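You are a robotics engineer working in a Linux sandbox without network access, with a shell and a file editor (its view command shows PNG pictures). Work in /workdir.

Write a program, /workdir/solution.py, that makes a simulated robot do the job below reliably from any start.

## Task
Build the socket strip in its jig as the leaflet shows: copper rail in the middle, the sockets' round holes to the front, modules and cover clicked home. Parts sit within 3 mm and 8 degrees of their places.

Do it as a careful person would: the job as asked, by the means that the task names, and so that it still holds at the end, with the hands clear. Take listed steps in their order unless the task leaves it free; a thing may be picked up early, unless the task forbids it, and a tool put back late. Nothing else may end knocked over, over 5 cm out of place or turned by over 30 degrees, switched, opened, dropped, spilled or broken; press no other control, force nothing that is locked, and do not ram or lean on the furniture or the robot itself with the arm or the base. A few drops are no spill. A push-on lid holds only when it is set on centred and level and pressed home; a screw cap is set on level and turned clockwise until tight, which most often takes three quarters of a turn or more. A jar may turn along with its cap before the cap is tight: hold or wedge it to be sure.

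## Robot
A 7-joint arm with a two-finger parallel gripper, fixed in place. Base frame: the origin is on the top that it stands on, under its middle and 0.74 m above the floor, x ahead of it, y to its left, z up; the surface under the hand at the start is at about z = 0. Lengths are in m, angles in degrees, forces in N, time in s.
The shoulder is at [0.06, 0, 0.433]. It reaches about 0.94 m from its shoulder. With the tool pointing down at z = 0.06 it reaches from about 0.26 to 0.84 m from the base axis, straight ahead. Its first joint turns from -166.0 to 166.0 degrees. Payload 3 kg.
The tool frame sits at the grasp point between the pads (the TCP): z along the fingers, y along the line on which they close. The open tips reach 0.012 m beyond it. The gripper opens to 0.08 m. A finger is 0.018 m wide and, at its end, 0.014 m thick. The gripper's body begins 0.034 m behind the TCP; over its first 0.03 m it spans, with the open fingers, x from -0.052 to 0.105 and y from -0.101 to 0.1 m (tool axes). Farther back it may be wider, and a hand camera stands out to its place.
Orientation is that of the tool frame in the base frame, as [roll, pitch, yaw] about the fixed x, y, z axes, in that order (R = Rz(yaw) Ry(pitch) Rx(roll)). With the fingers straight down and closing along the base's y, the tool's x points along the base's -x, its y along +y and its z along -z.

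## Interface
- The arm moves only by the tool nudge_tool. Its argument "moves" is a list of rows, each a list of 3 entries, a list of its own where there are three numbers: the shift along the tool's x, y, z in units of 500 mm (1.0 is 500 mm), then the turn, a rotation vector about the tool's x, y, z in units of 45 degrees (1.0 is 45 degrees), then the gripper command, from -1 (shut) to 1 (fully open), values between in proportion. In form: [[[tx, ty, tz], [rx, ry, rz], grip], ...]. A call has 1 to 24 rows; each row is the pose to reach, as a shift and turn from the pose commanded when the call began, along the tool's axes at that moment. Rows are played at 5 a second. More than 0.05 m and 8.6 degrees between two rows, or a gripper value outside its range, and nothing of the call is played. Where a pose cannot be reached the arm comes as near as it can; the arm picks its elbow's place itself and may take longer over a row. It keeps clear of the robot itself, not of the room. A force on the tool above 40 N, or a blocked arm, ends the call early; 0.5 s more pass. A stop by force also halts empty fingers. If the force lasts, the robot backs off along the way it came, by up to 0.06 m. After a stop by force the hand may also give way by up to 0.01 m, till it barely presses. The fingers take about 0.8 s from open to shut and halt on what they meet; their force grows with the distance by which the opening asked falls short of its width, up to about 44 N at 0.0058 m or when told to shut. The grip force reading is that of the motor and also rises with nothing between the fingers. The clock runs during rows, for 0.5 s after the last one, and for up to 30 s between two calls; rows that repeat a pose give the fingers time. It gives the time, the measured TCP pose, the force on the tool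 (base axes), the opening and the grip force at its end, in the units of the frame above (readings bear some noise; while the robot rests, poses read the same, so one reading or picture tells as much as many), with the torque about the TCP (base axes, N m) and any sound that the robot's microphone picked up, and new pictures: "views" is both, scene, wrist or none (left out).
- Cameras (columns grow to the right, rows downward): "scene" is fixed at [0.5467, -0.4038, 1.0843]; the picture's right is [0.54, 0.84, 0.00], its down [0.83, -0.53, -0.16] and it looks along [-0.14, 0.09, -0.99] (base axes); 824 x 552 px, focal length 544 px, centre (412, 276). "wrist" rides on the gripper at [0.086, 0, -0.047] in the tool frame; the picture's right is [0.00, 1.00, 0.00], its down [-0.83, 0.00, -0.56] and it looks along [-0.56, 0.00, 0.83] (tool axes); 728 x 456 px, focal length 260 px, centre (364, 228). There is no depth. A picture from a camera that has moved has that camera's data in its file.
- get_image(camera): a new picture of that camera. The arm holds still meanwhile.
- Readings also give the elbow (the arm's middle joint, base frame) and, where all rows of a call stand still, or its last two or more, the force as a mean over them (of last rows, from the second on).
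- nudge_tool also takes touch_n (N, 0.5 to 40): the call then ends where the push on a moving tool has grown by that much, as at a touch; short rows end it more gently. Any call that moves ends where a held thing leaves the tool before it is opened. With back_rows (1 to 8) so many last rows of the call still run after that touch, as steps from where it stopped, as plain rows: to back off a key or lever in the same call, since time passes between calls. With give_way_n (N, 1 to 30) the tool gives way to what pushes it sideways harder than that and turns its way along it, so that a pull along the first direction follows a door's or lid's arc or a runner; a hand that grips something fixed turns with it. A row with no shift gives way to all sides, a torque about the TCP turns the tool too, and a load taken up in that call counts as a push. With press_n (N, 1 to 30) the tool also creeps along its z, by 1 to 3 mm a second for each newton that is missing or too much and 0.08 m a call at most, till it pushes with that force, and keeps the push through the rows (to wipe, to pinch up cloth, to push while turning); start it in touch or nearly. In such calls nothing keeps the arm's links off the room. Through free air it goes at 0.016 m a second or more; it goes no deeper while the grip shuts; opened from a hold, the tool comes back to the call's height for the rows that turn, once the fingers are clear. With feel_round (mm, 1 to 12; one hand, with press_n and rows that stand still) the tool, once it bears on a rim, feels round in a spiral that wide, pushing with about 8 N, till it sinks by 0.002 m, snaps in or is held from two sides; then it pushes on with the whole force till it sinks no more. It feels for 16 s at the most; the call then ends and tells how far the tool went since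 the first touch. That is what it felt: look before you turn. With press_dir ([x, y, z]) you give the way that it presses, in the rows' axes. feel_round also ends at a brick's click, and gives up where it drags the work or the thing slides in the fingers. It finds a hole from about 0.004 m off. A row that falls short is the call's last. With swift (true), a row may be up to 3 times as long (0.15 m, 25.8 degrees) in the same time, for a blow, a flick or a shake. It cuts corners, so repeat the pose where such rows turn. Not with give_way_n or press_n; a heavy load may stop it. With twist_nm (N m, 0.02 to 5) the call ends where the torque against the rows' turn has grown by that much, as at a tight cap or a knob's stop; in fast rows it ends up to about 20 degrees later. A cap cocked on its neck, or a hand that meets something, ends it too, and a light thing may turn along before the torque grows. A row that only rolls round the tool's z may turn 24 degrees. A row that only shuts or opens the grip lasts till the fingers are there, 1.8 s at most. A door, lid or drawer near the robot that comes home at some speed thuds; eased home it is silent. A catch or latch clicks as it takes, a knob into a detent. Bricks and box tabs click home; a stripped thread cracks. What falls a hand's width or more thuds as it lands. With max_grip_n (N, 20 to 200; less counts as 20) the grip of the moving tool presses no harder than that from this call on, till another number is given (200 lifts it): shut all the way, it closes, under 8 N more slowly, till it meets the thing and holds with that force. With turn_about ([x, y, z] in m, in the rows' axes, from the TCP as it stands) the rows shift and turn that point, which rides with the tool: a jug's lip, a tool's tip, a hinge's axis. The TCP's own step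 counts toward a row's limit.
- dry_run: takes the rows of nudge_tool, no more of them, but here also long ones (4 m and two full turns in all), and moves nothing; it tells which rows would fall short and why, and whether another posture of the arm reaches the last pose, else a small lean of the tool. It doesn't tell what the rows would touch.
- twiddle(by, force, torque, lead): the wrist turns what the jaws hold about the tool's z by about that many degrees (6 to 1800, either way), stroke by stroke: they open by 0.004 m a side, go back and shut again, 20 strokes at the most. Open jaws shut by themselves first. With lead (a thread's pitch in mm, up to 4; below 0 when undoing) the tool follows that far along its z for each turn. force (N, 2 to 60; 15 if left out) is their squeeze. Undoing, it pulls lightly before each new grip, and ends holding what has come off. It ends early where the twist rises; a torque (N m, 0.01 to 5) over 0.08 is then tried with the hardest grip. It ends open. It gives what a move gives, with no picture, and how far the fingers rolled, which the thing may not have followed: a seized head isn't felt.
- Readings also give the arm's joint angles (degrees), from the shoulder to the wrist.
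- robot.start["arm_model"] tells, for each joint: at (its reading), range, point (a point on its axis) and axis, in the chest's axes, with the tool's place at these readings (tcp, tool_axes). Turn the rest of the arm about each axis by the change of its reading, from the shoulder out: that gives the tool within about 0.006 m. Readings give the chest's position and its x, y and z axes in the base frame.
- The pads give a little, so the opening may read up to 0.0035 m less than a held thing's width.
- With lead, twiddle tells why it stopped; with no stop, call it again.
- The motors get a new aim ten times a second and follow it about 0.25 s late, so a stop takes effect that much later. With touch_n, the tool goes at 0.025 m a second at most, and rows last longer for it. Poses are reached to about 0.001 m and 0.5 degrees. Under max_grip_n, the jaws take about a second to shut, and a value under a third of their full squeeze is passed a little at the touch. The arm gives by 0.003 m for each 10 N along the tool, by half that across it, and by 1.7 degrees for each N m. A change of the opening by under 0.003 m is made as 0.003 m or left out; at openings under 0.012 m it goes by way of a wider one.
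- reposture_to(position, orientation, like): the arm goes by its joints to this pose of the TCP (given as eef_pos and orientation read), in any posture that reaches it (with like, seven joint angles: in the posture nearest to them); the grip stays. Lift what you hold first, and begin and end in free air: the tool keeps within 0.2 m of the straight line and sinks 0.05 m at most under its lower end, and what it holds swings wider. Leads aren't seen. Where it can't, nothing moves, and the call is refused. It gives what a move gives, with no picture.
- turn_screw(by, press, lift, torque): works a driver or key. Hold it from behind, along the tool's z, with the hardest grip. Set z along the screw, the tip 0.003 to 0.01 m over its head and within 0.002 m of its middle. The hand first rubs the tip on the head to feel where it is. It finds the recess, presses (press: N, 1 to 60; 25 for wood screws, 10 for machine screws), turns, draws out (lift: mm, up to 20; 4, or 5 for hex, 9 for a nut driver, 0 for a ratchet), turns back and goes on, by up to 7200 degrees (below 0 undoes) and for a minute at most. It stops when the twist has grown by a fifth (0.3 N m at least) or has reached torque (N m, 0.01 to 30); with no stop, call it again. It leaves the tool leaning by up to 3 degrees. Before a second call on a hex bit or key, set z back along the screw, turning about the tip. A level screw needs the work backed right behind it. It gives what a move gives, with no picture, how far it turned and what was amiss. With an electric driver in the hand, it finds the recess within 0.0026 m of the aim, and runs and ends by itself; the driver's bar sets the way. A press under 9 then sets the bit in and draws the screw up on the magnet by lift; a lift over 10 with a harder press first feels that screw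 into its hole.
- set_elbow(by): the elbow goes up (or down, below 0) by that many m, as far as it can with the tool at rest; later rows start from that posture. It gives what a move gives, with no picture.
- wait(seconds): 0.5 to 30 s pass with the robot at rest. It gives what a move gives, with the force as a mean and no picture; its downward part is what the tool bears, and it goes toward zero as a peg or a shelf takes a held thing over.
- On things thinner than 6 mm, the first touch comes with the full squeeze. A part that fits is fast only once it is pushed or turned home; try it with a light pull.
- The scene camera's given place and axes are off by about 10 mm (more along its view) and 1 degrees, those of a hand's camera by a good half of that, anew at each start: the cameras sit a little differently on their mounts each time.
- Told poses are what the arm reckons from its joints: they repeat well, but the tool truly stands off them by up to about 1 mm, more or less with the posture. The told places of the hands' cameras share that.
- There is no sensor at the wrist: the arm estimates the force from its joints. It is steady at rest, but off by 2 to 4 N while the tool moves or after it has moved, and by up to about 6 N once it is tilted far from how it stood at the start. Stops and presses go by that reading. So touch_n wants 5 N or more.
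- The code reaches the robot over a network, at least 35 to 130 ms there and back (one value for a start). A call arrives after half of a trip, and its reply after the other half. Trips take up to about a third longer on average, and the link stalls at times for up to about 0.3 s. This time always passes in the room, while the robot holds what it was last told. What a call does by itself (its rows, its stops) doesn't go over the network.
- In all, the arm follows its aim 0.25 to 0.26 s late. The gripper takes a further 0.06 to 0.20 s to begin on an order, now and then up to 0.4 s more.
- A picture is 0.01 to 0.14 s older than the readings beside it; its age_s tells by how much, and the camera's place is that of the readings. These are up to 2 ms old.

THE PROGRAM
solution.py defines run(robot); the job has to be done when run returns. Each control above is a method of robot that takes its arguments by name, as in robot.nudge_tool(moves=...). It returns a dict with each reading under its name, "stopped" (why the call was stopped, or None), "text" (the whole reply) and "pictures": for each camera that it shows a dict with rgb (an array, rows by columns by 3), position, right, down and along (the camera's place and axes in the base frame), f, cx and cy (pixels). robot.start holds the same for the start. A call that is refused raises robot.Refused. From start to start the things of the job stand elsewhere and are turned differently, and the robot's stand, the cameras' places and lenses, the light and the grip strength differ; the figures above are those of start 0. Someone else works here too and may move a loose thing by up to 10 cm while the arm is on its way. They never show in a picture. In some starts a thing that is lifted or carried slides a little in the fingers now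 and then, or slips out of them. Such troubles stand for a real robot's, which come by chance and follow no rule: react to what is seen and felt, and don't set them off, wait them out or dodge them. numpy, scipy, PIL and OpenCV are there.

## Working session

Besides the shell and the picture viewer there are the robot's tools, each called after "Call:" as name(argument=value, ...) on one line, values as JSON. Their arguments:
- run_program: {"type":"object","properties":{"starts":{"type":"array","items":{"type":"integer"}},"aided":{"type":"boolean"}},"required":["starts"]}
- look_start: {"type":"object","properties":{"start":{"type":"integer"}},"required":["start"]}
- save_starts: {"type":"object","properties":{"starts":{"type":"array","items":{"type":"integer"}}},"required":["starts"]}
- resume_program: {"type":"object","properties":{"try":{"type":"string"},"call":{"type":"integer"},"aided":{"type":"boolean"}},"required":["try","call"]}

Start 0 reads:
time_s: 0.0
eef_pos: [0.4197, -0.2275, 0.3309]
orientation: [-180.0, 0.0, -179.9]
wrist_force: [0.0, 0.0, 0.0]
wrist_torque: [0.0, 0.0, 0.0]
width: 0.08
grip_force: 0.0
joint angles: [-32.2, -12.3, -0.1, 148.7, 0.0, 43.6, -32.4]
elbow: [0.0709, -0.0071, 0.7592]
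chest position: [-0.0, -0.0, 0.433]
chest axes: [[1.0, 0.0004, 0.0], [-0.0004, 1.0, 0.0], [0.0, 0.0, 1.0]]
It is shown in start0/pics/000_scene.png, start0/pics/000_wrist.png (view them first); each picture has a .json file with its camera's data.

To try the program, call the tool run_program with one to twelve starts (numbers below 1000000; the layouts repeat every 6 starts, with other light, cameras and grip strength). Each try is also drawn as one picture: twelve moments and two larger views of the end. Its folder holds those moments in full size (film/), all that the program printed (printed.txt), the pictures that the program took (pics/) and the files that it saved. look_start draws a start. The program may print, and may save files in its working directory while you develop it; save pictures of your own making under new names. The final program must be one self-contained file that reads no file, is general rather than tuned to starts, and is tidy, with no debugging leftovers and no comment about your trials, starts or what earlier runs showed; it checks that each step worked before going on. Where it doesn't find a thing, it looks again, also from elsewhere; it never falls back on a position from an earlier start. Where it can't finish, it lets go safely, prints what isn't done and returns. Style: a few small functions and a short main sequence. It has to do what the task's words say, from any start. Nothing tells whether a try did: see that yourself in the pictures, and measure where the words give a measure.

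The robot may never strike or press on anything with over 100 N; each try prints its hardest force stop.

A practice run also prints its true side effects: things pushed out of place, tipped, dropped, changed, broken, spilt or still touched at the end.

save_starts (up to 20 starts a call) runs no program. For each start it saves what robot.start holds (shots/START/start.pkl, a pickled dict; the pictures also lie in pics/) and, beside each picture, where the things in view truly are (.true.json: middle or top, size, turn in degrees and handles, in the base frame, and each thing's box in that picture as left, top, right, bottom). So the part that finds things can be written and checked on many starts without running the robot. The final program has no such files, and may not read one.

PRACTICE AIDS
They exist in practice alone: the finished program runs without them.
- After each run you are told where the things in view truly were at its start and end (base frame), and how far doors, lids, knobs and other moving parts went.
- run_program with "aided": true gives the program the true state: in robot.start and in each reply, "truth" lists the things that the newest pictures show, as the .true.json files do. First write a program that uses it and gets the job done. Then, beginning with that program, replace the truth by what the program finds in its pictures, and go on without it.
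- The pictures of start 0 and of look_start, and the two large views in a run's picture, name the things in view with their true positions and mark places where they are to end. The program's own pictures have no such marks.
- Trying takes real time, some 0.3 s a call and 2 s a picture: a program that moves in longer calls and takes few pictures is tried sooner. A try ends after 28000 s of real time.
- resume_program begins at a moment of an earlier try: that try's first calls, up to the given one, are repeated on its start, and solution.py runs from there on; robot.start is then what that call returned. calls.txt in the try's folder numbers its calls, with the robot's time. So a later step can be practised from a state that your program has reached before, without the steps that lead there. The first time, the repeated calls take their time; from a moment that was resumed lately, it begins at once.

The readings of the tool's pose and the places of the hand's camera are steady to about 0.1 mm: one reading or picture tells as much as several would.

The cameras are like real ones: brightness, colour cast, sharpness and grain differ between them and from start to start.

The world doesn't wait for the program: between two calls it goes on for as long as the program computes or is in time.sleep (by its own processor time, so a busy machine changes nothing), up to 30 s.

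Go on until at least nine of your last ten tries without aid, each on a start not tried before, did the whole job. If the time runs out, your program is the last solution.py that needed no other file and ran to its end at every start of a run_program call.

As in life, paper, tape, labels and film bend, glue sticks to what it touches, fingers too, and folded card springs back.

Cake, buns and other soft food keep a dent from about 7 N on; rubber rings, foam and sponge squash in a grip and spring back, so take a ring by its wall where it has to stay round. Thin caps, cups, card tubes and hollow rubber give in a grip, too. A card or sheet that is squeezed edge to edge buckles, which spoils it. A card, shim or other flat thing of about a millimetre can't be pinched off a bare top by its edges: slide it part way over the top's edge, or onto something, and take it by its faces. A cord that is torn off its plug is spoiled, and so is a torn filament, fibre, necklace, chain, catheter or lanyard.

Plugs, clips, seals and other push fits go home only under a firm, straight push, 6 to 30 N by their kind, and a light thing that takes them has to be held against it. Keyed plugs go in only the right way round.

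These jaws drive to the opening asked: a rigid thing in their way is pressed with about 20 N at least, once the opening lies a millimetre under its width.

```bash
cd /workdir; ls -laR . | head -50; cat start0/pics/*.json; nproc; python3 -c "import cv2, scipy, numpy; print(cv2.__version__, scipy.__version__, numpy.__version__)"
```

```text
.:
total 16
drwxr-xr-x  4 agent agent 4096 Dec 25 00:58 .
drwxr-xr-x 22 root  root  4096 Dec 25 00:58 ..
drwxr-xr-x  2 agent agent 4096 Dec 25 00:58 pics
drwxr-xr-x  3 agent agent 4096 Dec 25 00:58 start0

./pics:
total 8
drwxr-xr-x 2 agent agent 4096 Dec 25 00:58 .
drwxr-xr-x 4 agent agent 4096 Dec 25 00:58 ..

./start0:
total 12
drwxr-xr-x 3 agent agent 4096 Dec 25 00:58 .
drwxr-xr-x 4 agent agent 4096 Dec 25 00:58 ..
drwxr-xr-x 2 agent agent 4096 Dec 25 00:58 pics

./start0/pics:
total 1124
drwxr-xr-x 2 agent agent   4096 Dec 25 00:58 .
drwxr-xr-x 3 agent agent   4096 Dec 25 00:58 ..
-rw-r--r-- 1 agent agent    196 Jan  1  1970 000_scene.json
-rw-r--r-- 1 agent agent 697502 Jan  1  1970 000_scene.png
-rw-r--r-- 1 agent agent    197 Jan  1  1970 000_wrist.json
-rw-r--r-- 1 agent agent 434093 Jan  1  1970 000_wrist.png
{"position": [0.5467, -0.4038, 1.0843], "right": [0.5409, 0.8411, 0.0], "down": [0.83, -0.5338, -0.1618], "along": [-0.1361, 0.0875, -0.9868], "f": 544.4, "cx": 412.0, "cy": 276.0, "age_s": 0.132}{"position": [0.3351, -0.2279, 0.3783], "right": [-0.0002, 1.0, 0.0009], "down": [0.8268, -0.0004, 0.5625], "along": [0.5625, 0.0008, -0.8268], "f": 259.5, "cx": 364.0, "cy": 228.0, "age_s": 0.136}2
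4.12.0 1.16.1 2.3.5
```

View /workdir/start0/pics/000_scene.png

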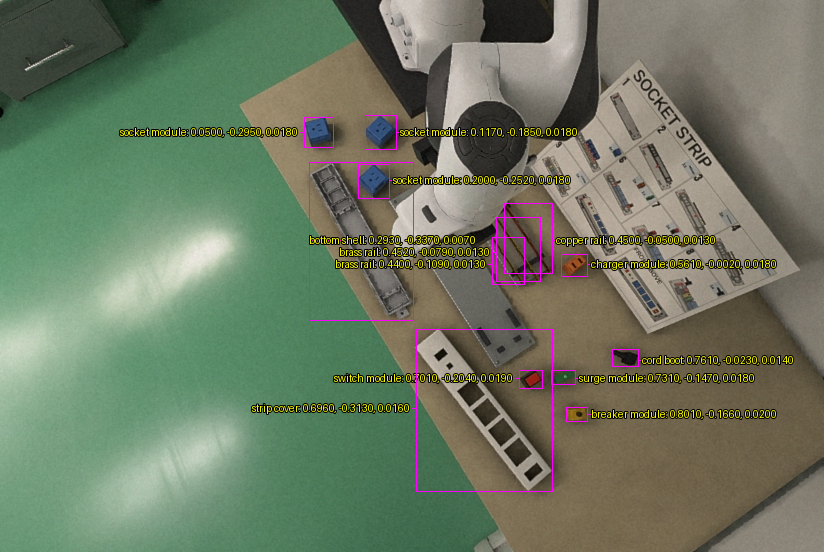

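View /workdir/start0/pics/000_wrist.png

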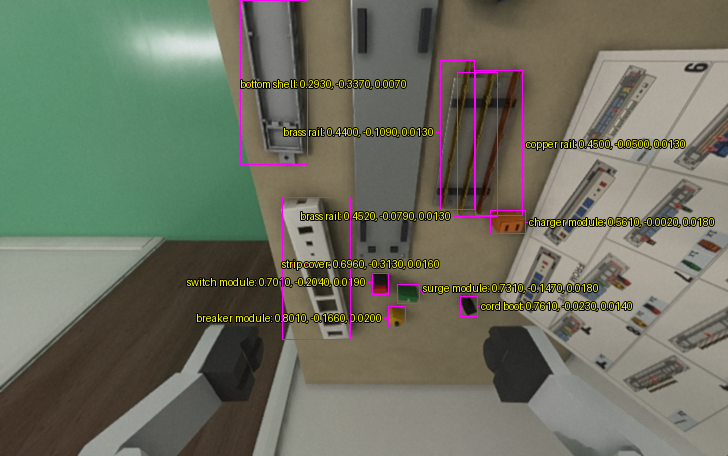

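Call:
save_starts(starts=[0,1,2,3,4,5,6,7,8,9,10,11])

```text
shots/0: start.pkl, pics/000_scene.true.json, pics/000_wrist.true.json
shots/1: start.pkl, pics/000_scene.true.json, pics/000_wrist.true.json
shots/2: start.pkl, pics/000_scene.true.json, pics/000_wrist.true.json
shots/3: start.pkl, pics/000_scene.true.json, pics/000_wrist.true.json
shots/4: start.pkl, pics/000_scene.true.json, pics/000_wrist.true.json
shots/5: start.pkl, pics/000_scene.true.json, pics/000_wrist.true.json
shots/6: start.pkl, pics/000_scene.true.json, pics/000_wrist.true.json
shots/7: start.pkl, pics/000_scene.true.json, pics/000_wrist.true.json
shots/8: start.pkl, pics/000_scene.true.json, pics/000_wrist.true.json
shots/9: start.pkl, pics/000_scene.true.json, pics/000_wrist.true.json
shots/10: start.pkl, pics/000_scene.true.json, pics/000_wrist.true.json
shots/11: start.pkl, pics/000_scene.true.json, pics/000_wrist.true.json
```

Call:
look_start(start=1)

```text
time_s: 0.0
eef_pos: [0.2503, -0.3756, 0.2719]
orientation: [179.9, 0.0, -180.0]
wrist_force: [0.0, 0.0, 0.0]
wrist_torque: [0.0, 0.0, 0.0]
width: 0.08
grip_force: 0.1
joint angles: [-62.7, -5.2, -0.4, 151.9, 0.0, 33.3, -63.1]
elbow: [0.0842, -0.048, 0.7551]
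chest position: [-0.0002, 0.0001, 0.433]
chest axes: [[1.0, -0.0004, 0.0], [0.0004, 1.0, 0.0], [0.0, 0.0, 1.0]]
pictures: runs/002_start1/pics/000_scene.png, runs/002_start1/pics/000_wrist.png
```

```bash
cd /workdir; ls -R shots/0; cat shots/0/pics/000_scene.true.json; echo; python3 -c "
import pickle
d=pickle.load(open('shots/0/start.pkl','rb'))
for k,v in d.items():
    if k=='pictures':
        for c,p in v.items(): print(c,{a:(b if a!='rgb' else b.shape) for a,b in p.items()})
    else: print(k,v)
"
```

```text
shots/0:
pics
start.pkl

shots/0/pics:
000_scene.json
000_scene.png
000_scene.true.json
000_wrist.json
000_wrist.png
000_wrist.true.json
{"time_s": 0.0, "things": [{"name": "bottom shell", "centre": [0.293, -0.337, 0.007], "size": [0.353, 0.058, 0.013], "yaw": -3.0, "tilt": 0, "foot_top_z": [0.0, 0.013], "box": [309, 162, 413, 320]}, {"name": "brass rail", "centre": [0.452, -0.079, 0.013], "size": [0.195, 0.004, 0.013], "yaw": 0.0, "tilt": 0, "foot_top_z": [0.006, 0.019], "box": [496, 217, 540, 281]}, {"name": "copper rail", "centre": [0.45, -0.05, 0.013], "size": [0.195, 0.004, 0.013], "yaw": 0.0, "tilt": 0, "foot_top_z": [0.006, 0.019], "box": [504, 203, 552, 273]}, {"name": "brass rail", "centre": [0.44, -0.109, 0.013], "size": [0.195, 0.004, 0.013], "yaw": 0.0, "tilt": 0, "foot_top_z": [0.006, 0.019], "box": [492, 237, 524, 284]}, {"name": "cord boot", "centre": [0.761, -0.023, 0.014], "size": [0.044, 0.022, 0.028], "yaw": 35.0, "tilt": 0, "foot_top_z": [0.0, 0.028], "box": [612, 349, 638, 366]}, {"name": "socket module", "centre": [0.2, -0.252, 0.018], "size": [0.044, 0.046, 0.036], "yaw": 13.0, "tilt": 0, "foot_top_z": [0.0, 0.036], "box": [358, 164, 389, 198]}, {"name": "socket module", "centre": [0.05, -0.295, 0.018], "size": [0.044, 0.046, 0.036],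 "yaw": -15.0, "tilt": 0, "foot_top_z": [0.0, 0.036], "box": [304, 117, 333, 147]}, {"name": "socket module", "centre": [0.117, -0.185, 0.018], "size": [0.044, 0.046, 0.036], "yaw": 15.0, "tilt": 0, "foot_top_z": [0.0, 0.036], "box": [365, 115, 396, 149]}, {"name": "switch module", "centre": [0.701, -0.204, 0.019], "size": [0.022, 0.03, 0.038], "yaw": 0.0, "tilt": 0, "foot_top_z": [0.0, 0.039], "box": [519, 370, 542, 388]}, {"name": "breaker module", "centre": [0.801, -0.166, 0.02], "size": [0.02, 0.028, 0.04], "yaw": -24.0, "tilt": 0, "foot_top_z": [0.0, 0.04], "box": [566, 407, 587, 421]}, {"name": "charger module", "centre": [0.561, -0.002, 0.018], "size": [0.023, 0.038, 0.036], "yaw": 4.0, "tilt": 0, "foot_top_z": [0.0, 0.036], "box": [561, 254, 587, 276]}, {"name": "surge module", "centre": [0.731, -0.147, 0.018], "size": [0.014, 0.038, 0.036], "yaw": -11.0, "tilt": 0, "foot_top_z": [0.0, 0.036], "box": [551, 370, 575, 384]}, {"name": "strip cover", "centre": [0.696, -0.313, 0.016], "size": [0.336, 0.058, 0.031], "yaw": 6.0, "tilt": 0, "foot_top_z": [0.0, 0.031], "box": [416, 329, 552, 491]}]}
stopped None
text time_s: 0.0
eef_pos: [0.4197, -0.2275, 0.3309]
orientation: [-180.0, 0.0, -179.9]
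wrist_force: [0.0, 0.0, 0.0]
wrist_torque: [0.0, 0.0, 0.0]
width: 0.08
grip_force: 0.0
joint angles: [-32.2, -12.3, -0.1, 148.7, 0.0, 43.6, -32.4]
elbow: [0.0709, -0.0071, 0.7592]
chest position: [-0.0, -0.0, 0.433]
chest axes: [[1.0, 0.0004, 0.0], [-0.0004, 1.0, 0.0], [0.0, 0.0, 1.0]]
time_s 0.0
eef_pos [0.4197, -0.2275, 0.3309]
orientation [-180.0, 0.0, -179.9]
wrist_force [0.0, 0.0, 0.0]
wrist_torque [0.0, 0.0, 0.0]
width 0.08
grip_force 0.0
joint angles [-32.2, -12.3, -0.1, 148.7, 0.0, 43.6, -32.4]
elbow [0.0709, -0.0071, 0.7592]
chest position [-0.0, -0.0, 0.433]
chest axes [[1.0, 0.0004, 0.0], [-0.0004, 1.0, 0.0], [0.0, 0.0, 1.0]]
scene {'position': array([ 0.5467, -0.4038,  1.0843]), 'right': array([0.5409, 0.8411, 0.    ]), 'down': array([ 0.83  , -0.5338, -0.1618]), 'along': array([-0.1361,  0.0875, -0.9868]), 'f': 544.4, 'cx': 412.0, 'cy': 276.0, 'age_s': 0.132, 'rgb': (552, 824, 3)}
wrist {'position': array([ 0.3351, -0.2279,  0.3783]), 'right': array([-2.e-04,  1.e+00,  9.e-04]), 'down': array([ 8.268e-01, -4.000e-04,  5.625e-01]), 'along': array([ 5.625e-01,  8.000e-04, -8.268e-01]), 'f': 259.5, 'cx': 364.0, 'cy': 228.0, 'age_s': 0.136, 'rgb': (456, 728, 3)}
arm_model {'at': [-32.24, -12.28, -0.12, 148.72, -0.01, 43.58, -32.38], 'range': [[-164.0, 164.0], [-99.0, 99.0], [-164.0, 164.0], [6.0, 174.0], [-164.0, 164.0], [-33.0, 179.0], [-209.0, 119.0]], 'point': [[0.06, 0.0, 0.0], [0.06, 0.0, 0.0], [0.0031, 0.0359, 0.3088], [0.0712, -0.0073, 0.3264], [0.3453, -0.1808, 0.1049], [0.3453, -0.1808, 0.1049], [0.4196, -0.2278, -0.0021]], 'axis': [[0.0, 0.0, 1.0], [0.5335, 0.8458, 0.0], [-0.1799, 0.1135, 0.9771], [0.5352, 0.8447, 0.0004], [0.5823, -0.3685, -0.7247], [0.535, 0.8448, 0.0003], [-0.0002, 0.0005, -1.0]], 'slides': [False, False, False, False, False, False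, False], 'tcp': [0.4196, -0.2278, -0.1021], 'tool_axes': [[-1.0, -0.0007, 0.0002], [-0.0007, 1.0, 0.0005], [-0.0002, 0.0005, -1.0]]}
```

View /workdir/runs/002_start1/pics/000_scene.png

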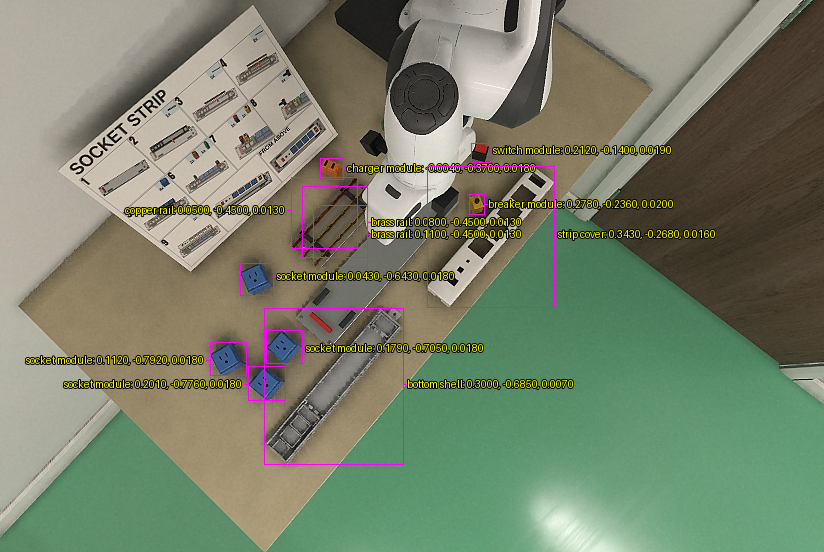

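View /workdir/runs/002_start1/pics/000_wrist.png

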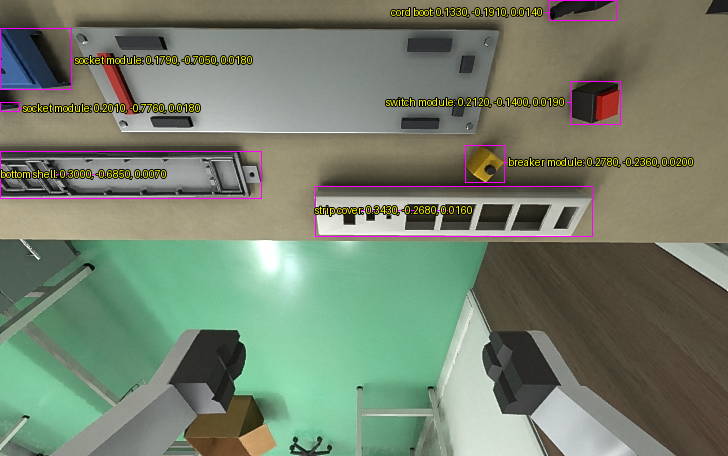

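```bash
cd /workdir; python3 -c "
import json,pickle
for s in range(12):
    d=json.load(open(f'shots/{s}/pics/000_scene.true.json'))
    st=pickle.load(open(f'shots/{s}/start.pkl','rb'))
    print('---',s, st['eef_pos'], st['orientation'], st['pictures']['scene']['position'],st['pictures']['scene']['f'],st['pictures']['wrist']['f'])
    for t in d['things']: print('  ',t['name'],t['centre'],t['size'],t['yaw'], {k:v for k,v in t.items() if k not in ('name','centre','size','yaw','tilt','foot_top_z','box')})
"
python3 -c "
from PIL import Image
for k,(a,b) in enumerate([(0,4),(4,8),(8,12)]):
    im=Image.new('RGB',(1648,1104))
    for i,s in enumerate(range(a,b)):
        im.paste(Image.open(f'shots/{s}/pics/000_scene.png'),((i%2)*824,(i//2)*552))
    im.save(f'/tmp/m{k}.png')
"
```

```text
--- 0 [0.4197, -0.2275, 0.3309] [-180.0, 0.0, -179.9] [ 0.5467 -0.4038  1.0843] 544.4 259.5
   bottom shell [0.293, -0.337, 0.007] [0.353, 0.058, 0.013] -3.0 {}
   brass rail [0.452, -0.079, 0.013] [0.195, 0.004, 0.013] 0.0 {}
   copper rail [0.45, -0.05, 0.013] [0.195, 0.004, 0.013] 0.0 {}
   brass rail [0.44, -0.109, 0.013] [0.195, 0.004, 0.013] 0.0 {}
   cord boot [0.761, -0.023, 0.014] [0.044, 0.022, 0.028] 35.0 {}
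   socket module [0.2, -0.252, 0.018] [0.044, 0.046, 0.036] 13.0 {}
   socket module [0.05, -0.295, 0.018] [0.044, 0.046, 0.036] -15.0 {}
   socket module [0.117, -0.185, 0.018] [0.044, 0.046, 0.036] 15.0 {}
   switch module [0.701, -0.204, 0.019] [0.022, 0.03, 0.038] 0.0 {}
   breaker module [0.801, -0.166, 0.02] [0.02, 0.028, 0.04] -24.0 {}
   charger module [0.561, -0.002, 0.018] [0.023, 0.038, 0.036] 4.0 {}
   surge module [0.731, -0.147, 0.018] [0.014, 0.038, 0.036] -11.0 {}
   strip cover [0.696, -0.313, 0.016] [0.336, 0.058, 0.031] 6.0 {}
--- 1 [0.2503, -0.3756, 0.2719] [179.9, 0.0, -180.0] [ 0.4256 -0.5958  1.0193] 510.8 259.5
   bottom shell [0.3, -0.685, 0.007] [0.353, 0.058, 0.013] 91.0 {}
   brass rail [0.08, -0.45, 0.013] [0.195, 0.004, 0.013] 90.0 {}
   copper rail [0.05, -0.45, 0.013] [0.195, 0.004, 0.013] 90.0 {}
   brass rail [0.11, -0.45, 0.013] [0.195, 0.004, 0.013] 90.0 {}
   cord boot [0.133, -0.191, 0.014] [0.044, 0.022, 0.028] 115.0 {}
   socket module [0.179, -0.705, 0.018] [0.044, 0.046, 0.036] 91.0 {}
   socket module [0.201, -0.776, 0.018] [0.044, 0.046, 0.036] 92.0 {}
   socket module [0.043, -0.643, 0.018] [0.044, 0.046, 0.036] 67.0 {}
   socket module [0.112, -0.792, 0.018] [0.044, 0.046, 0.036] 72.0 {}
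   switch module [0.212, -0.14, 0.019] [0.022, 0.03, 0.038] 114.0 {}
   breaker module [0.278, -0.236, 0.02] [0.02, 0.028, 0.04] 60.0 {}
   charger module [-0.004, -0.37, 0.018] [0.023, 0.038, 0.036] 107.0 {}
   strip cover [0.343, -0.268, 0.016] [0.336, 0.058, 0.031] 90.0 {}
--- 2 [0.3439, -0.3429, 0.2532] [-179.9, 0.0, -179.9] [ 0.3582 -0.624   1.3928] 758.3 259.5
   bottom shell [0.176, -0.364, 0.007] [0.353, 0.058, 0.013] 2.0 {}
   brass rail [0.4, -0.13, 0.013] [0.195, 0.004, 0.013] 0.0 {}
   copper rail [0.4, -0.1, 0.013] [0.195, 0.004, 0.013] 0.0 {}
   brass rail [0.4, -0.16, 0.013] [0.195, 0.004, 0.013] 0.0 {}
   cord boot [0.754, -0.121, 0.014] [0.044, 0.022, 0.028] -6.0 {}
   socket module [0.13, -0.247, 0.018] [0.044, 0.046, 0.036] -6.0 {}
   socket module [0.04, -0.205, 0.018] [0.044, 0.046, 0.036] 8.0 {}
   socket module [0.256, -0.1, 0.018] [0.044, 0.046, 0.036] 31.0 {}
   socket module [0.145, -0.152, 0.018] [0.044, 0.046, 0.036] -6.0 {}
   switch module [0.684, -0.141, 0.019] [0.022, 0.03, 0.038] 24.0 {}
   breaker module [0.759, -0.294, 0.02] [0.02, 0.028, 0.04] 18.0 {}
   charger module [0.543, -0.143, 0.018] [0.023, 0.038, 0.036] -8.0 {}
   surge module [0.658, -0.206, 0.018] [0.014, 0.038, 0.036] -10.0 {}
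   strip cover [0.609, -0.356, 0.016] [0.336, 0.058, 0.031] 0.0 {}
   leaflet [0.421, 0.053, 0.133] [0.42, 0.193, 0.265] 1.0 {}
--- 3 [0.2914, -0.4213, 0.3174] [-180.0, 0.0, -179.9] [ 0.2413 -0.5923  1.368 ] 738.4 259.5
   bottom shell [0.299, -0.324, 0.007] [0.353, 0.058, 0.013] 3.0 {}
   brass rail [0.45, -0.08, 0.013] [0.195, 0.004, 0.013] 0.0 {}
   copper rail [0.45, -0.05, 0.013] [0.195, 0.004, 0.013] 0.0 {}
   brass rail [0.45, -0.11, 0.013] [0.195, 0.004, 0.013] 0.0 {}
   cord boot [0.753, -0.107, 0.014] [0.044, 0.022, 0.028] -20.0 {}
   socket module [0.176, -0.239, 0.018] [0.044, 0.046, 0.036] -9.0 {}
   socket module [0.057, -0.269, 0.018] [0.044, 0.046, 0.036] 16.0 {}
   socket module [0.25, -0.034, 0.018] [0.044, 0.046, 0.036] 13.0 {}
   socket module [0.185, -0.089, 0.018] [0.044, 0.046, 0.036] 4.0 {}
   switch module [0.736, -0.212, 0.019] [0.022, 0.03, 0.038] -3.0 {}
   breaker module [0.788, -0.229, 0.02] [0.02, 0.028, 0.04] -24.0 {}
   charger module [0.585, -0.096, 0.018] [0.023, 0.038, 0.036] 35.0 {}
   surge module [0.659, -0.109, 0.018] [0.014, 0.038, 0.036] 14.0 {}
   strip cover [0.704, -0.315, 0.016] [0.336, 0.058, 0.031] 4.0 {}
--- 4 [0.5112, 0.0371, 0.3275] [180.0, 0.0, 179.9] [ 0.4708 -0.5853  1.042 ] 703.8 259.5
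   bottom shell [0.27, -0.303, 0.007] [0.353, 0.058, 0.013] -7.0 {}
   brass rail [0.45, -0.08, 0.013] [0.195, 0.004, 0.013] 0.0 {}
   copper rail [0.45, -0.05, 0.013] [0.195, 0.004, 0.013] 0.0 {}
   brass rail [0.45, -0.11, 0.013] [0.195, 0.004, 0.013] 0.0 {}
   cord boot [0.792, -0.145, 0.014] [0.044, 0.022, 0.028] -26.0 {}
   socket module [0.188, -0.172, 0.018] [0.044, 0.046, 0.036] -6.0 {}
   socket module [0.062, -0.205, 0.018] [0.044, 0.046, 0.036] 24.0 {}
   socket module [0.263, -0.073, 0.018] [0.044, 0.046, 0.036] 0.0 {}
   socket module [0.192, -0.013, 0.018] [0.044, 0.046, 0.036] 29.0 {}
   switch module [0.718, -0.191, 0.019] [0.022, 0.03, 0.038] 8.0 {}
   breaker module [0.719, -0.135, 0.02] [0.02, 0.028, 0.04] 15.0 {}
   charger module [0.659, -0.081, 0.018] [0.023, 0.038, 0.036] -24.0 {}
   surge module [0.726, -0.069, 0.018] [0.014, 0.038, 0.036] -30.0 {}
   strip cover [0.706, -0.313, 0.016] [0.336, 0.058, 0.031] 8.0 {}
   leaflet [0.494, 0.119, 0.133] [0.42, 0.193, 0.265] -16.0 {}
--- 5 [0.1605, -0.5106, 0.2705] [-179.9, 0.1, -180.0] [ 0.5376 -0.5209  1.0457] 658.3 259.5
   bottom shell [0.247, -0.371, 0.007] [0.353, 0.058, 0.013] 8.0 {}
   brass rail [0.4, -0.13, 0.013] [0.195, 0.004, 0.013] 0.0 {}
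   copper rail [0.4, -0.1, 0.013] [0.195, 0.004, 0.013] 0.0 {}
   brass rail [0.4, -0.16, 0.013] [0.195, 0.004, 0.013] 0.0 {}
   cord boot [0.704, -0.178, 0.014] [0.044, 0.022, 0.028] 43.0 {}
   socket module [0.147, -0.232, 0.018] [0.044, 0.046, 0.036] 31.0 {}
   socket module [0.01, -0.209, 0.018] [0.044, 0.046, 0.036] -38.0 {}
   socket module [0.225, -0.058, 0.018] [0.044, 0.046, 0.036] 7.0 {}
   socket module [0.209, -0.126, 0.018] [0.044, 0.046, 0.036] 2.0 {}
   switch module [0.654, -0.3, 0.019] [0.022, 0.03, 0.038] 3.0 {}
   breaker module [0.701, -0.245, 0.02] [0.02, 0.028, 0.04] 8.0 {}
   charger module [0.619, -0.114, 0.018] [0.023, 0.038, 0.036] 13.0 {}
   surge module [0.623, -0.198, 0.018] [0.014, 0.038, 0.036] -3.0 {}
   strip cover [0.633, -0.378, 0.016] [0.336, 0.058, 0.031] 5.0 {}
--- 6 [0.3273, -0.4262, 0.3362] [-179.9, 0.1, -179.9] [ 0.5218 -0.3891  1.0888] 529.4 259.5
   bottom shell [0.293, -0.337, 0.007] [0.353, 0.058, 0.013] -3.0 {}
   brass rail [0.452, -0.079, 0.013] [0.195, 0.004, 0.013] 0.0 {}
   copper rail [0.45, -0.05, 0.013] [0.195, 0.004, 0.013] 0.0 {}
   brass rail [0.44, -0.109, 0.013] [0.195, 0.004, 0.013] 0.0 {}
   cord boot [0.761, -0.023, 0.014] [0.044, 0.022, 0.028] 35.0 {}
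   socket module [0.2, -0.252, 0.018] [0.044, 0.046, 0.036] 13.0 {}
   socket module [0.263, -0.102, 0.018] [0.044, 0.046, 0.036] -14.0 {}
   switch module [0.701, -0.204, 0.019] [0.022, 0.03, 0.038] 0.0 {}
   breaker module [0.801, -0.166, 0.02] [0.02, 0.028, 0.04] -24.0 {}
   charger module [0.561, -0.002, 0.018] [0.023, 0.038, 0.036] 4.0 {}
   surge module [0.731, -0.147, 0.018] [0.014, 0.038, 0.036] -11.0 {}
   strip cover [0.696, -0.313, 0.016] [0.336, 0.058, 0.031] 6.0 {}
--- 7 [-0.0963, -0.4029, 0.2435] [-180.0, 0.0, 180.0] [ 0.4215 -0.5879  1.0228] 519.6 259.5
   bottom shell [0.3, -0.685, 0.007] [0.353, 0.058, 0.013] 91.0 {}
   brass rail [0.08, -0.45, 0.013] [0.195, 0.004, 0.013] 90.0 {}
   copper rail [0.05, -0.45, 0.013] [0.195, 0.004, 0.013] 90.0 {}
   brass rail [0.11, -0.45, 0.013] [0.195, 0.004, 0.013] 90.0 {}
   cord boot [0.133, -0.191, 0.014] [0.044, 0.022, 0.028] 115.0 {}
   socket module [0.179, -0.705, 0.018] [0.044, 0.046, 0.036] 91.0 {}
   socket module [0.201, -0.776, 0.018] [0.044, 0.046, 0.036] 92.0 {}
   socket module [0.043, -0.643, 0.018] [0.044, 0.046, 0.036] 67.0 {}
   socket module [0.112, -0.792, 0.018] [0.044, 0.046, 0.036] 72.0 {}
   switch module [0.212, -0.14, 0.019] [0.022, 0.03, 0.038] 114.0 {}
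   breaker module [0.278, -0.236, 0.02] [0.02, 0.028, 0.04] 60.0 {}
   charger module [-0.004, -0.37, 0.018] [0.023, 0.038, 0.036] 107.0 {}
   surge module [0.03, -0.22, 0.018] [0.014, 0.038, 0.036] 95.0 {}
   strip cover [0.343, -0.268, 0.016] [0.336, 0.058, 0.031] 90.0 {}
   leaflet [-0.159, -0.505, 0.133] [0.42, 0.193, 0.265] 87.0 {}
--- 8 [0.4784, -0.081, 0.3202] [-180.0, 0.0, -179.9] [-0.0965 -0.5438  0.9052] 570.4 259.5
   bottom shell [0.176, -0.364, 0.007] [0.353, 0.058, 0.013] 2.0 {}
   brass rail [0.4, -0.13, 0.013] [0.195, 0.004, 0.013] 0.0 {}
   copper rail [0.4, -0.1, 0.013] [0.195, 0.004, 0.013] 0.0 {}
   brass rail [0.4, -0.16, 0.013] [0.195, 0.004, 0.013] 0.0 {}
   cord boot [0.754, -0.121, 0.014] [0.044, 0.022, 0.028] -6.0 {}
   socket module [0.13, -0.247, 0.018] [0.044, 0.046, 0.036] -6.0 {}
   socket module [0.04, -0.205, 0.018] [0.044, 0.046, 0.036] 8.0 {}
   socket module [0.256, -0.1, 0.018] [0.044, 0.046, 0.036] 31.0 {}
   socket module [0.145, -0.152, 0.018] [0.044, 0.046, 0.036] -6.0 {}
   switch module [0.684, -0.141, 0.019] [0.022, 0.03, 0.038] 24.0 {}
   breaker module [0.759, -0.294, 0.02] [0.02, 0.028, 0.04] 18.0 {}
   charger module [0.543, -0.143, 0.018] [0.023, 0.038, 0.036] -8.0 {}
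   surge module [0.658, -0.206, 0.018] [0.014, 0.038, 0.036] -10.0 {}
   strip cover [0.609, -0.356, 0.016] [0.336, 0.058, 0.031] 0.0 {}
   leaflet [0.421, 0.053, 0.133] [0.42, 0.193, 0.265] 1.0 {}
--- 9 [0.3647, -0.3089, 0.2865] [180.0, 0.0, -179.9] [ 0.691  -0.5614  0.9972] 549.9 259.5
   bottom shell [0.299, -0.324, 0.007] [0.353, 0.058, 0.013] 3.0 {}
   brass rail [0.45, -0.08, 0.013] [0.195, 0.004, 0.013] 0.0 {}
   copper rail [0.45, -0.05, 0.013] [0.195, 0.004, 0.013] 0.0 {}
   brass rail [0.45, -0.11, 0.013] [0.195, 0.004, 0.013] 0.0 {}
   cord boot [0.753, -0.107, 0.014] [0.044, 0.022, 0.028] -20.0 {}
   socket module [0.057, -0.269, 0.018] [0.044, 0.046, 0.036] 16.0 {}
   socket module [0.25, -0.034, 0.018] [0.044, 0.046, 0.036] 13.0 {}
   switch module [0.736, -0.212, 0.019] [0.022, 0.03, 0.038] -3.0 {}
   breaker module [0.788, -0.229, 0.02] [0.02, 0.028, 0.04] -24.0 {}
   charger module [0.585, -0.096, 0.018] [0.023, 0.038, 0.036] 35.0 {}
   surge module [0.659, -0.109, 0.018] [0.014, 0.038, 0.036] 14.0 {}
   strip cover [0.704, -0.315, 0.016] [0.336, 0.058, 0.031] 4.0 {}
--- 10 [0.4774, 0.0837, 0.3332] [-180.0, -0.1, -179.9] [ 0.4512 -0.5095  1.0708] 674.7 259.5
   bottom shell [0.27, -0.302, 0.007] [0.353, 0.058, 0.013] -7.0 {}
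   brass rail [0.45, -0.08, 0.013] [0.195, 0.004, 0.013] 0.0 {}
   copper rail [0.45, -0.05, 0.013] [0.195, 0.004, 0.013] 0.0 {}
   brass rail [0.45, -0.11, 0.013] [0.195, 0.004, 0.013] 0.0 {}
   cord boot [0.792, -0.144, 0.014] [0.044, 0.022, 0.028] -26.0 {}
   socket module [0.188, -0.172, 0.018] [0.044, 0.046, 0.036] -6.0 {}
   socket module [0.062, -0.205, 0.018] [0.044, 0.046, 0.036] 24.0 {}
   socket module [0.263, -0.073, 0.018] [0.044, 0.046, 0.036] 0.0 {}
   socket module [0.192, -0.013, 0.018] [0.044, 0.046, 0.036] 29.0 {}
   switch module [0.718, -0.191, 0.019] [0.022, 0.03, 0.038] 8.0 {}
   breaker module [0.719, -0.134, 0.02] [0.02, 0.028, 0.04] 15.0 {}
   charger module [0.659, -0.081, 0.018] [0.023, 0.038, 0.036] -24.0 {}
   surge module [0.726, -0.069, 0.018] [0.014, 0.038, 0.036] -30.0 {}
   strip cover [0.706, -0.313, 0.016] [0.336, 0.058, 0.031] 8.0 {}
   leaflet [0.494, 0.119, 0.133] [0.42, 0.193, 0.265] -16.0 {}
--- 11 [0.4437, -0.1971, 0.3219] [-179.9, 0.0, -179.9] [ 0.3884 -0.6004  1.0367] 737.2 259.5
   bottom shell [0.247, -0.371, 0.007] [0.353, 0.058, 0.013] 8.0 {}
   brass rail [0.4, -0.13, 0.013] [0.195, 0.004, 0.013] 0.0 {}
   copper rail [0.4, -0.1, 0.013] [0.195, 0.004, 0.013] 0.0 {}
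   brass rail [0.4, -0.16, 0.013] [0.195, 0.004, 0.013] 0.0 {}
   cord boot [0.704, -0.178, 0.014] [0.044, 0.022, 0.028] 43.0 {}
   socket module [0.147, -0.232, 0.018] [0.044, 0.046, 0.036] 31.0 {}
   socket module [0.01, -0.209, 0.018] [0.044, 0.046, 0.036] -38.0 {}
   socket module [0.225, -0.058, 0.018] [0.044, 0.046, 0.036] 7.0 {}
   socket module [0.209, -0.126, 0.018] [0.044, 0.046, 0.036] 2.0 {}
   switch module [0.654, -0.3, 0.019] [0.022, 0.03, 0.038] 3.0 {}
   breaker module [0.701, -0.245, 0.02] [0.02, 0.028, 0.04] 8.0 {}
   charger module [0.619, -0.114, 0.018] [0.023, 0.038, 0.036] 13.0 {}
   surge module [0.623, -0.198, 0.018] [0.014, 0.038, 0.036] -3.0 {}
   strip cover [0.633, -0.378, 0.016] [0.336, 0.058, 0.031] 5.0 {}
   leaflet [0.477, 0.042, 0.133] [0.42, 0.193, 0.265] 1.0 {}
```

View /tmp/m0.png

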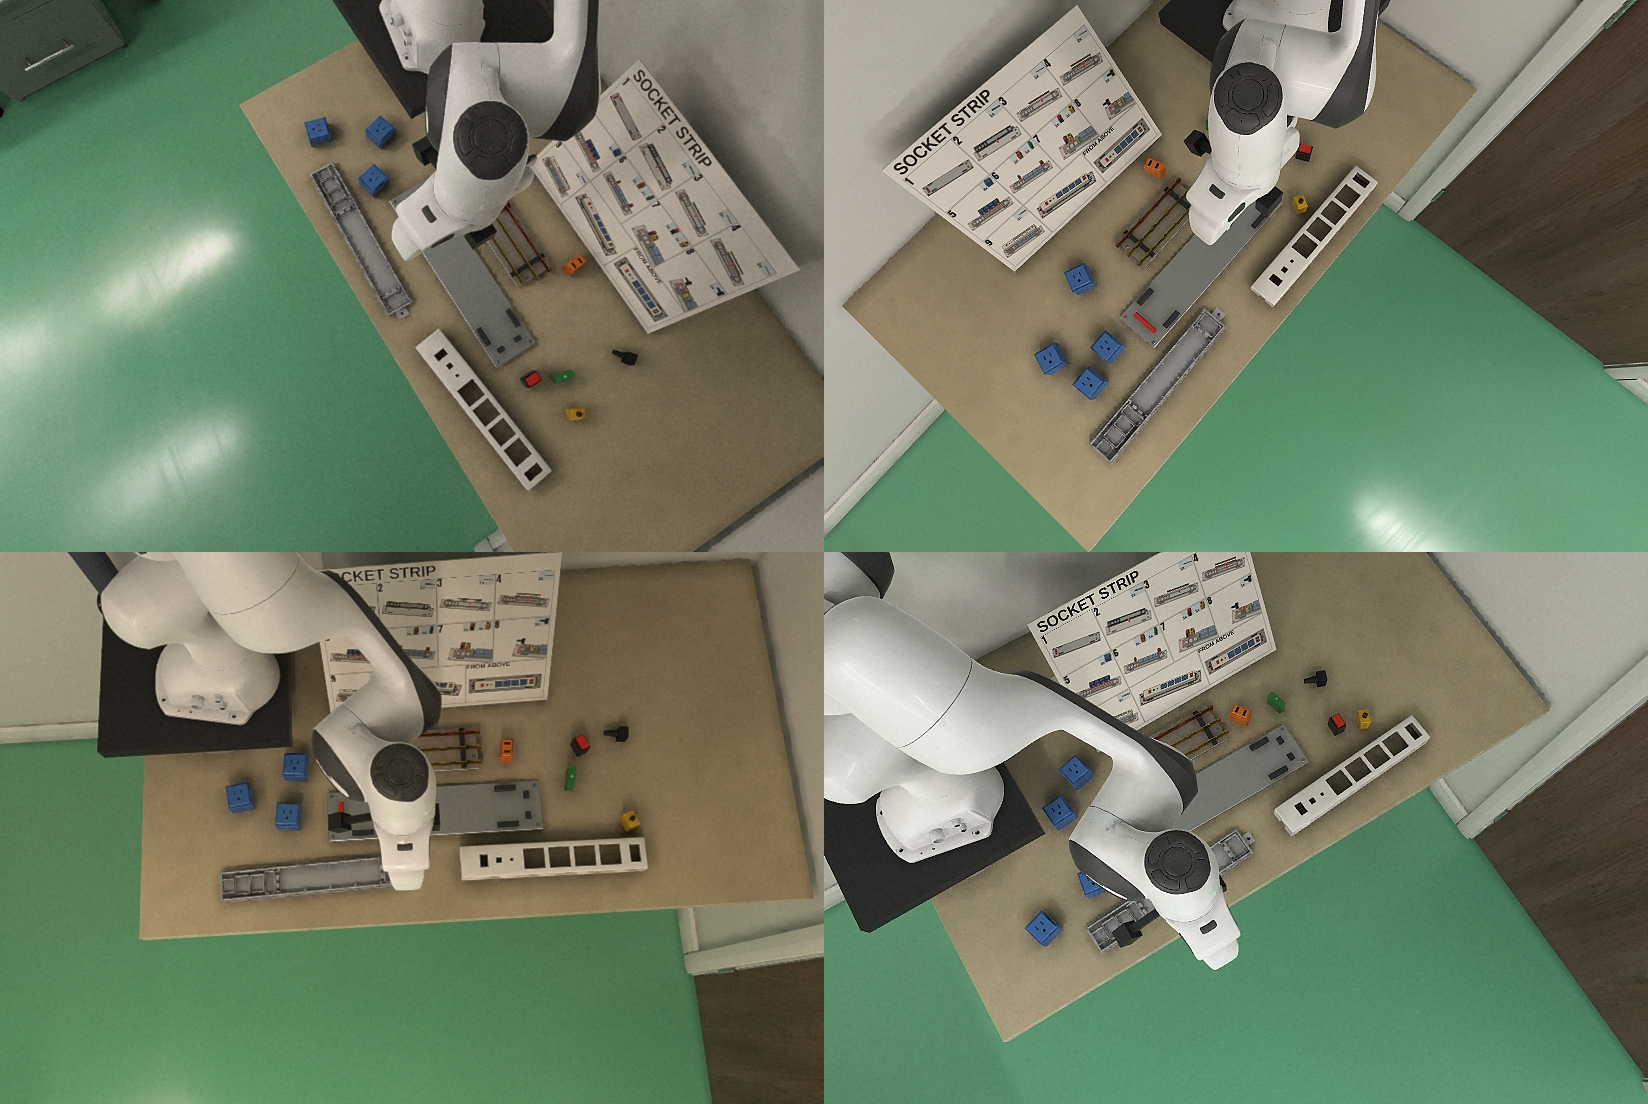

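View /tmp/m1.png

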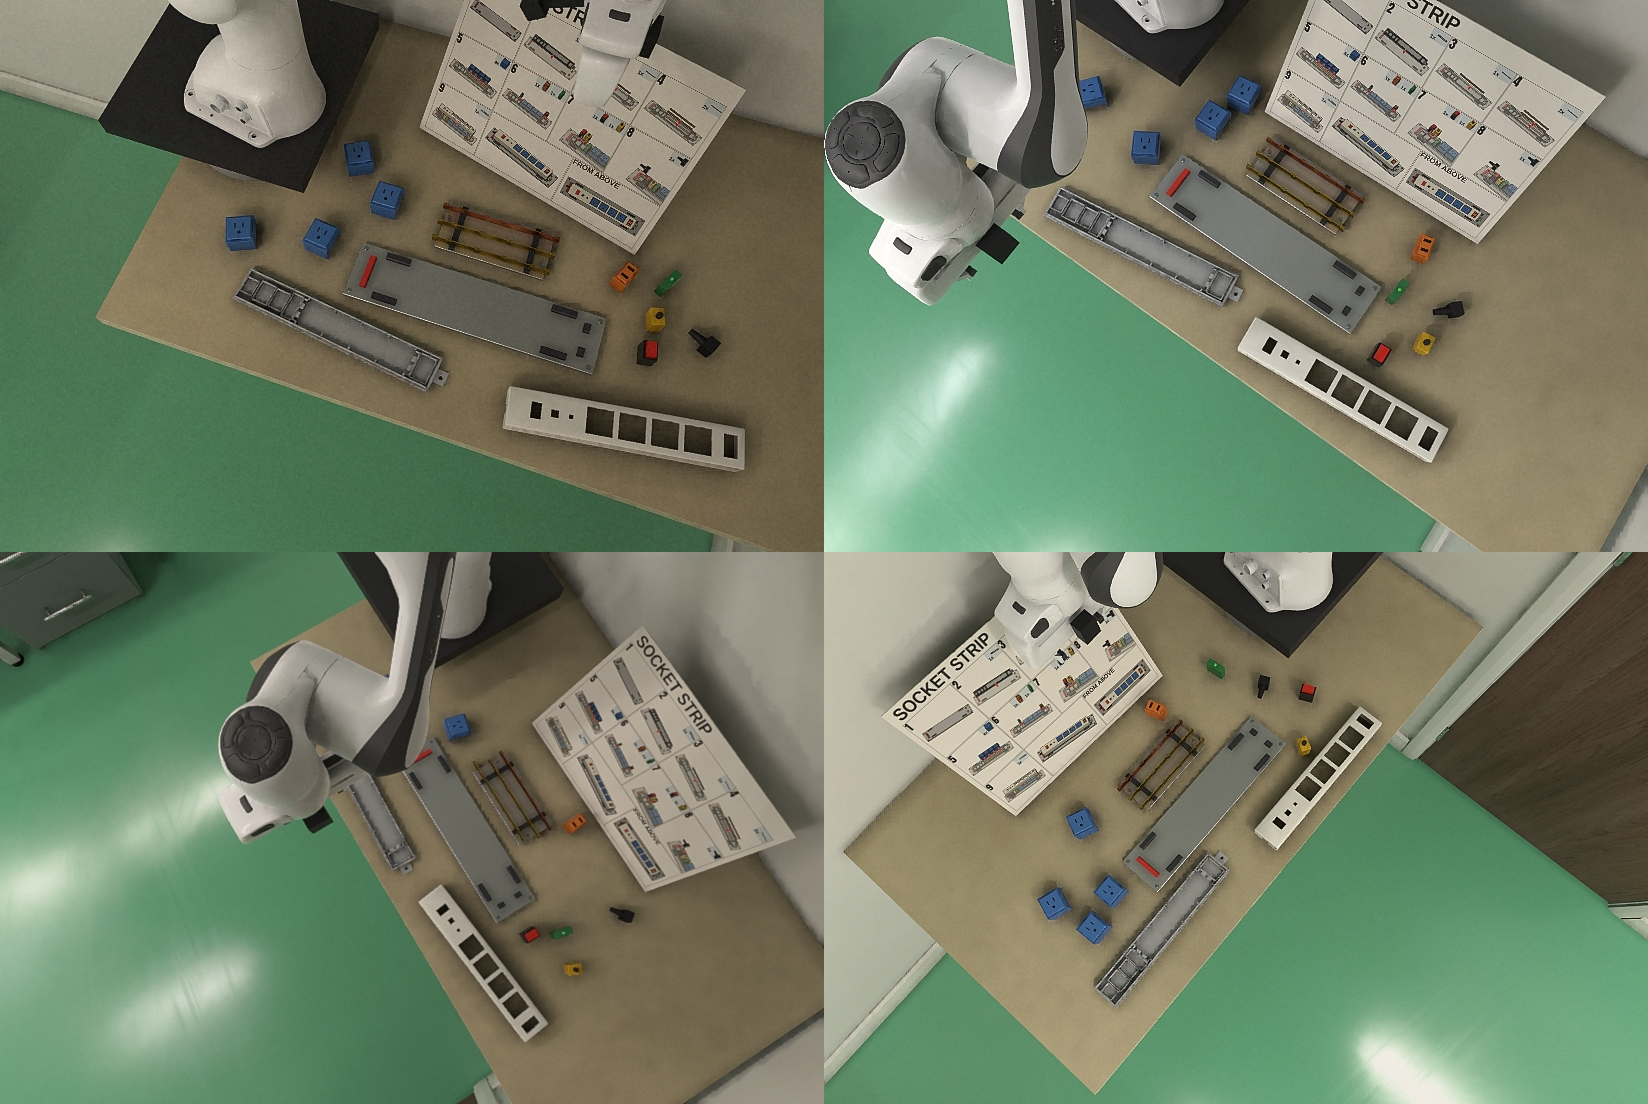

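```bash
mkdir -p /workdir/dev && cd /workdir && cat > dev/xlib.py <<'EOF'
import numpy as np, pickle
from scipy.spatial.transform import Rotation as Rot
CAM_P = np.array([0.086, 0, -0.047])
CAM_R = np.array([[0,1,0],[-0.8268,0,-0.5625],[-0.5625,0,0.8268]]).T
def rz(a): return Rot.from_euler('z', a, degrees=True).as_matrix()
def down(yaw, tilt=0.0):
    """tool x points along heading yaw; tilt turns about the tool's y"""
    return rz(yaw) @ np.diag([1.,-1,-1]) @ Rot.from_euler('y', tilt, degrees=True).as_matrix()
class Arm:
    def __init__(s, robot):
        s.r = robot; s.last = robot.start; s.grip = 1.0; s.sync(); s.n=0
    def meas(s):
        return np.array(s.last['eef_pos']), Rot.from_euler('xyz', s.last['orientation'], degrees=True).as_matrix()
    def sync(s): s.p, s.R = s.meas()
    def go(s, p=None, R=None, w=None, step=0.04, hold=0, **kw):
        p = s.p if p is None else np.array(p, float); R = s.R if R is None else R
        if w is not None: s.grip = float(np.clip(w/0.04-1, -1, 1))
        while True:
            d = s.R.T @ (p - s.p); rv = Rot.from_matrix(s.R.T @ R).as_rotvec(degrees=True)
            n = max(1, int(np.ceil(max(np.linalg.norm(d)/step, np.linalg.norm(rv)/8))))
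            m = min(n, 24-hold)
            rows = [[list(d*k/n/0.5), list(rv*k/n/45), s.grip] for k in range(1, m+1)]
            k2 = dict(kw)
            if m == n: rows += [rows[-1]]*hold
            else: k2.pop('views', None)
            s.last = s.r.nudge_tool(moves=rows, **k2)
            if s.last['stopped']:
                print('STOP', s.last['stopped']); s.sync(); return s.last
            s.p = s.p + s.R @ d*m/n; s.R = s.R @ Rot.from_rotvec(rv*m/n, degrees=True).as_matrix()
            if m == n: return s.last
    def cam_at(s, c, R, name=None, **kw):
        s.go(np.array(c) - R @ CAM_P, R, hold=2, **kw)
        return s.shot(name)
    def shot(s, name=None, cam='wrist'):
        r = s.r.get_image(camera=cam)
        pic = r['pictures'][cam]
        if name:
            pickle.dump({'pic':pic,'pos':s.last['eef_pos'],'ori':s.last['orientation'],'width':s.last['width'],'truth':r.get('truth')}, open(name+'.pkl','wb'))
            print(name, s.last['eef_pos'], s.last['orientation'], np.round(s.p,4), s.last['joint angles'])
        return pic
def cam_R(along, up=(0,0,1)):
    a = np.array(along,float); a/=np.linalg.norm(a)
    r = np.cross(a, up); r/=np.linalg.norm(r); d = np.cross(a, r)
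    return np.array([r,d,a]).T @ CAM_R.T
EOF
cat > dev/e1.py <<'EOF'
def run(robot):
    a = Arm(robot)
    Rl = rz(-16); c = np.array([0.494,0.119,0.133])
    ex = Rl@[1,0,0]; 
    t=np.radians(30)
    up = Rl@[0,np.sin(t),np.cos(t)]; n = Rl@[0,-np.cos(t),np.sin(t)]
    a.go([0.5,-0.15,0.35], down(-90), w=0.08)
    a.go([0.5,-0.15,0.35], down(-106))
    R = down(-106,-10)   # camera looks 44 deg from vertical
    print(R@CAM_R)
    a.cam_at(c+n*0.30, R, 'leaf_all')
    print(a.last['text'])
    i=0
    for v in (0.07,-0.0,-0.06):
        us = (-0.13,-0.045,0.045,0.13)
        for u in (us if i%8==0 else us[::-1]):
            a.cam_at(c+ex*u+up*(v+0.04)+n*0.16, R, f'leaf_{i}'); i+=1
    a.go([0.5,-0.15,0.35])
    print(a.last['text'])
    r=robot.get_image(camera='scene'); print(r.keys(), r['text'])
EOF
cat dev/xlib.py dev/e1.py > solution.py
```

```text
(no output)
```

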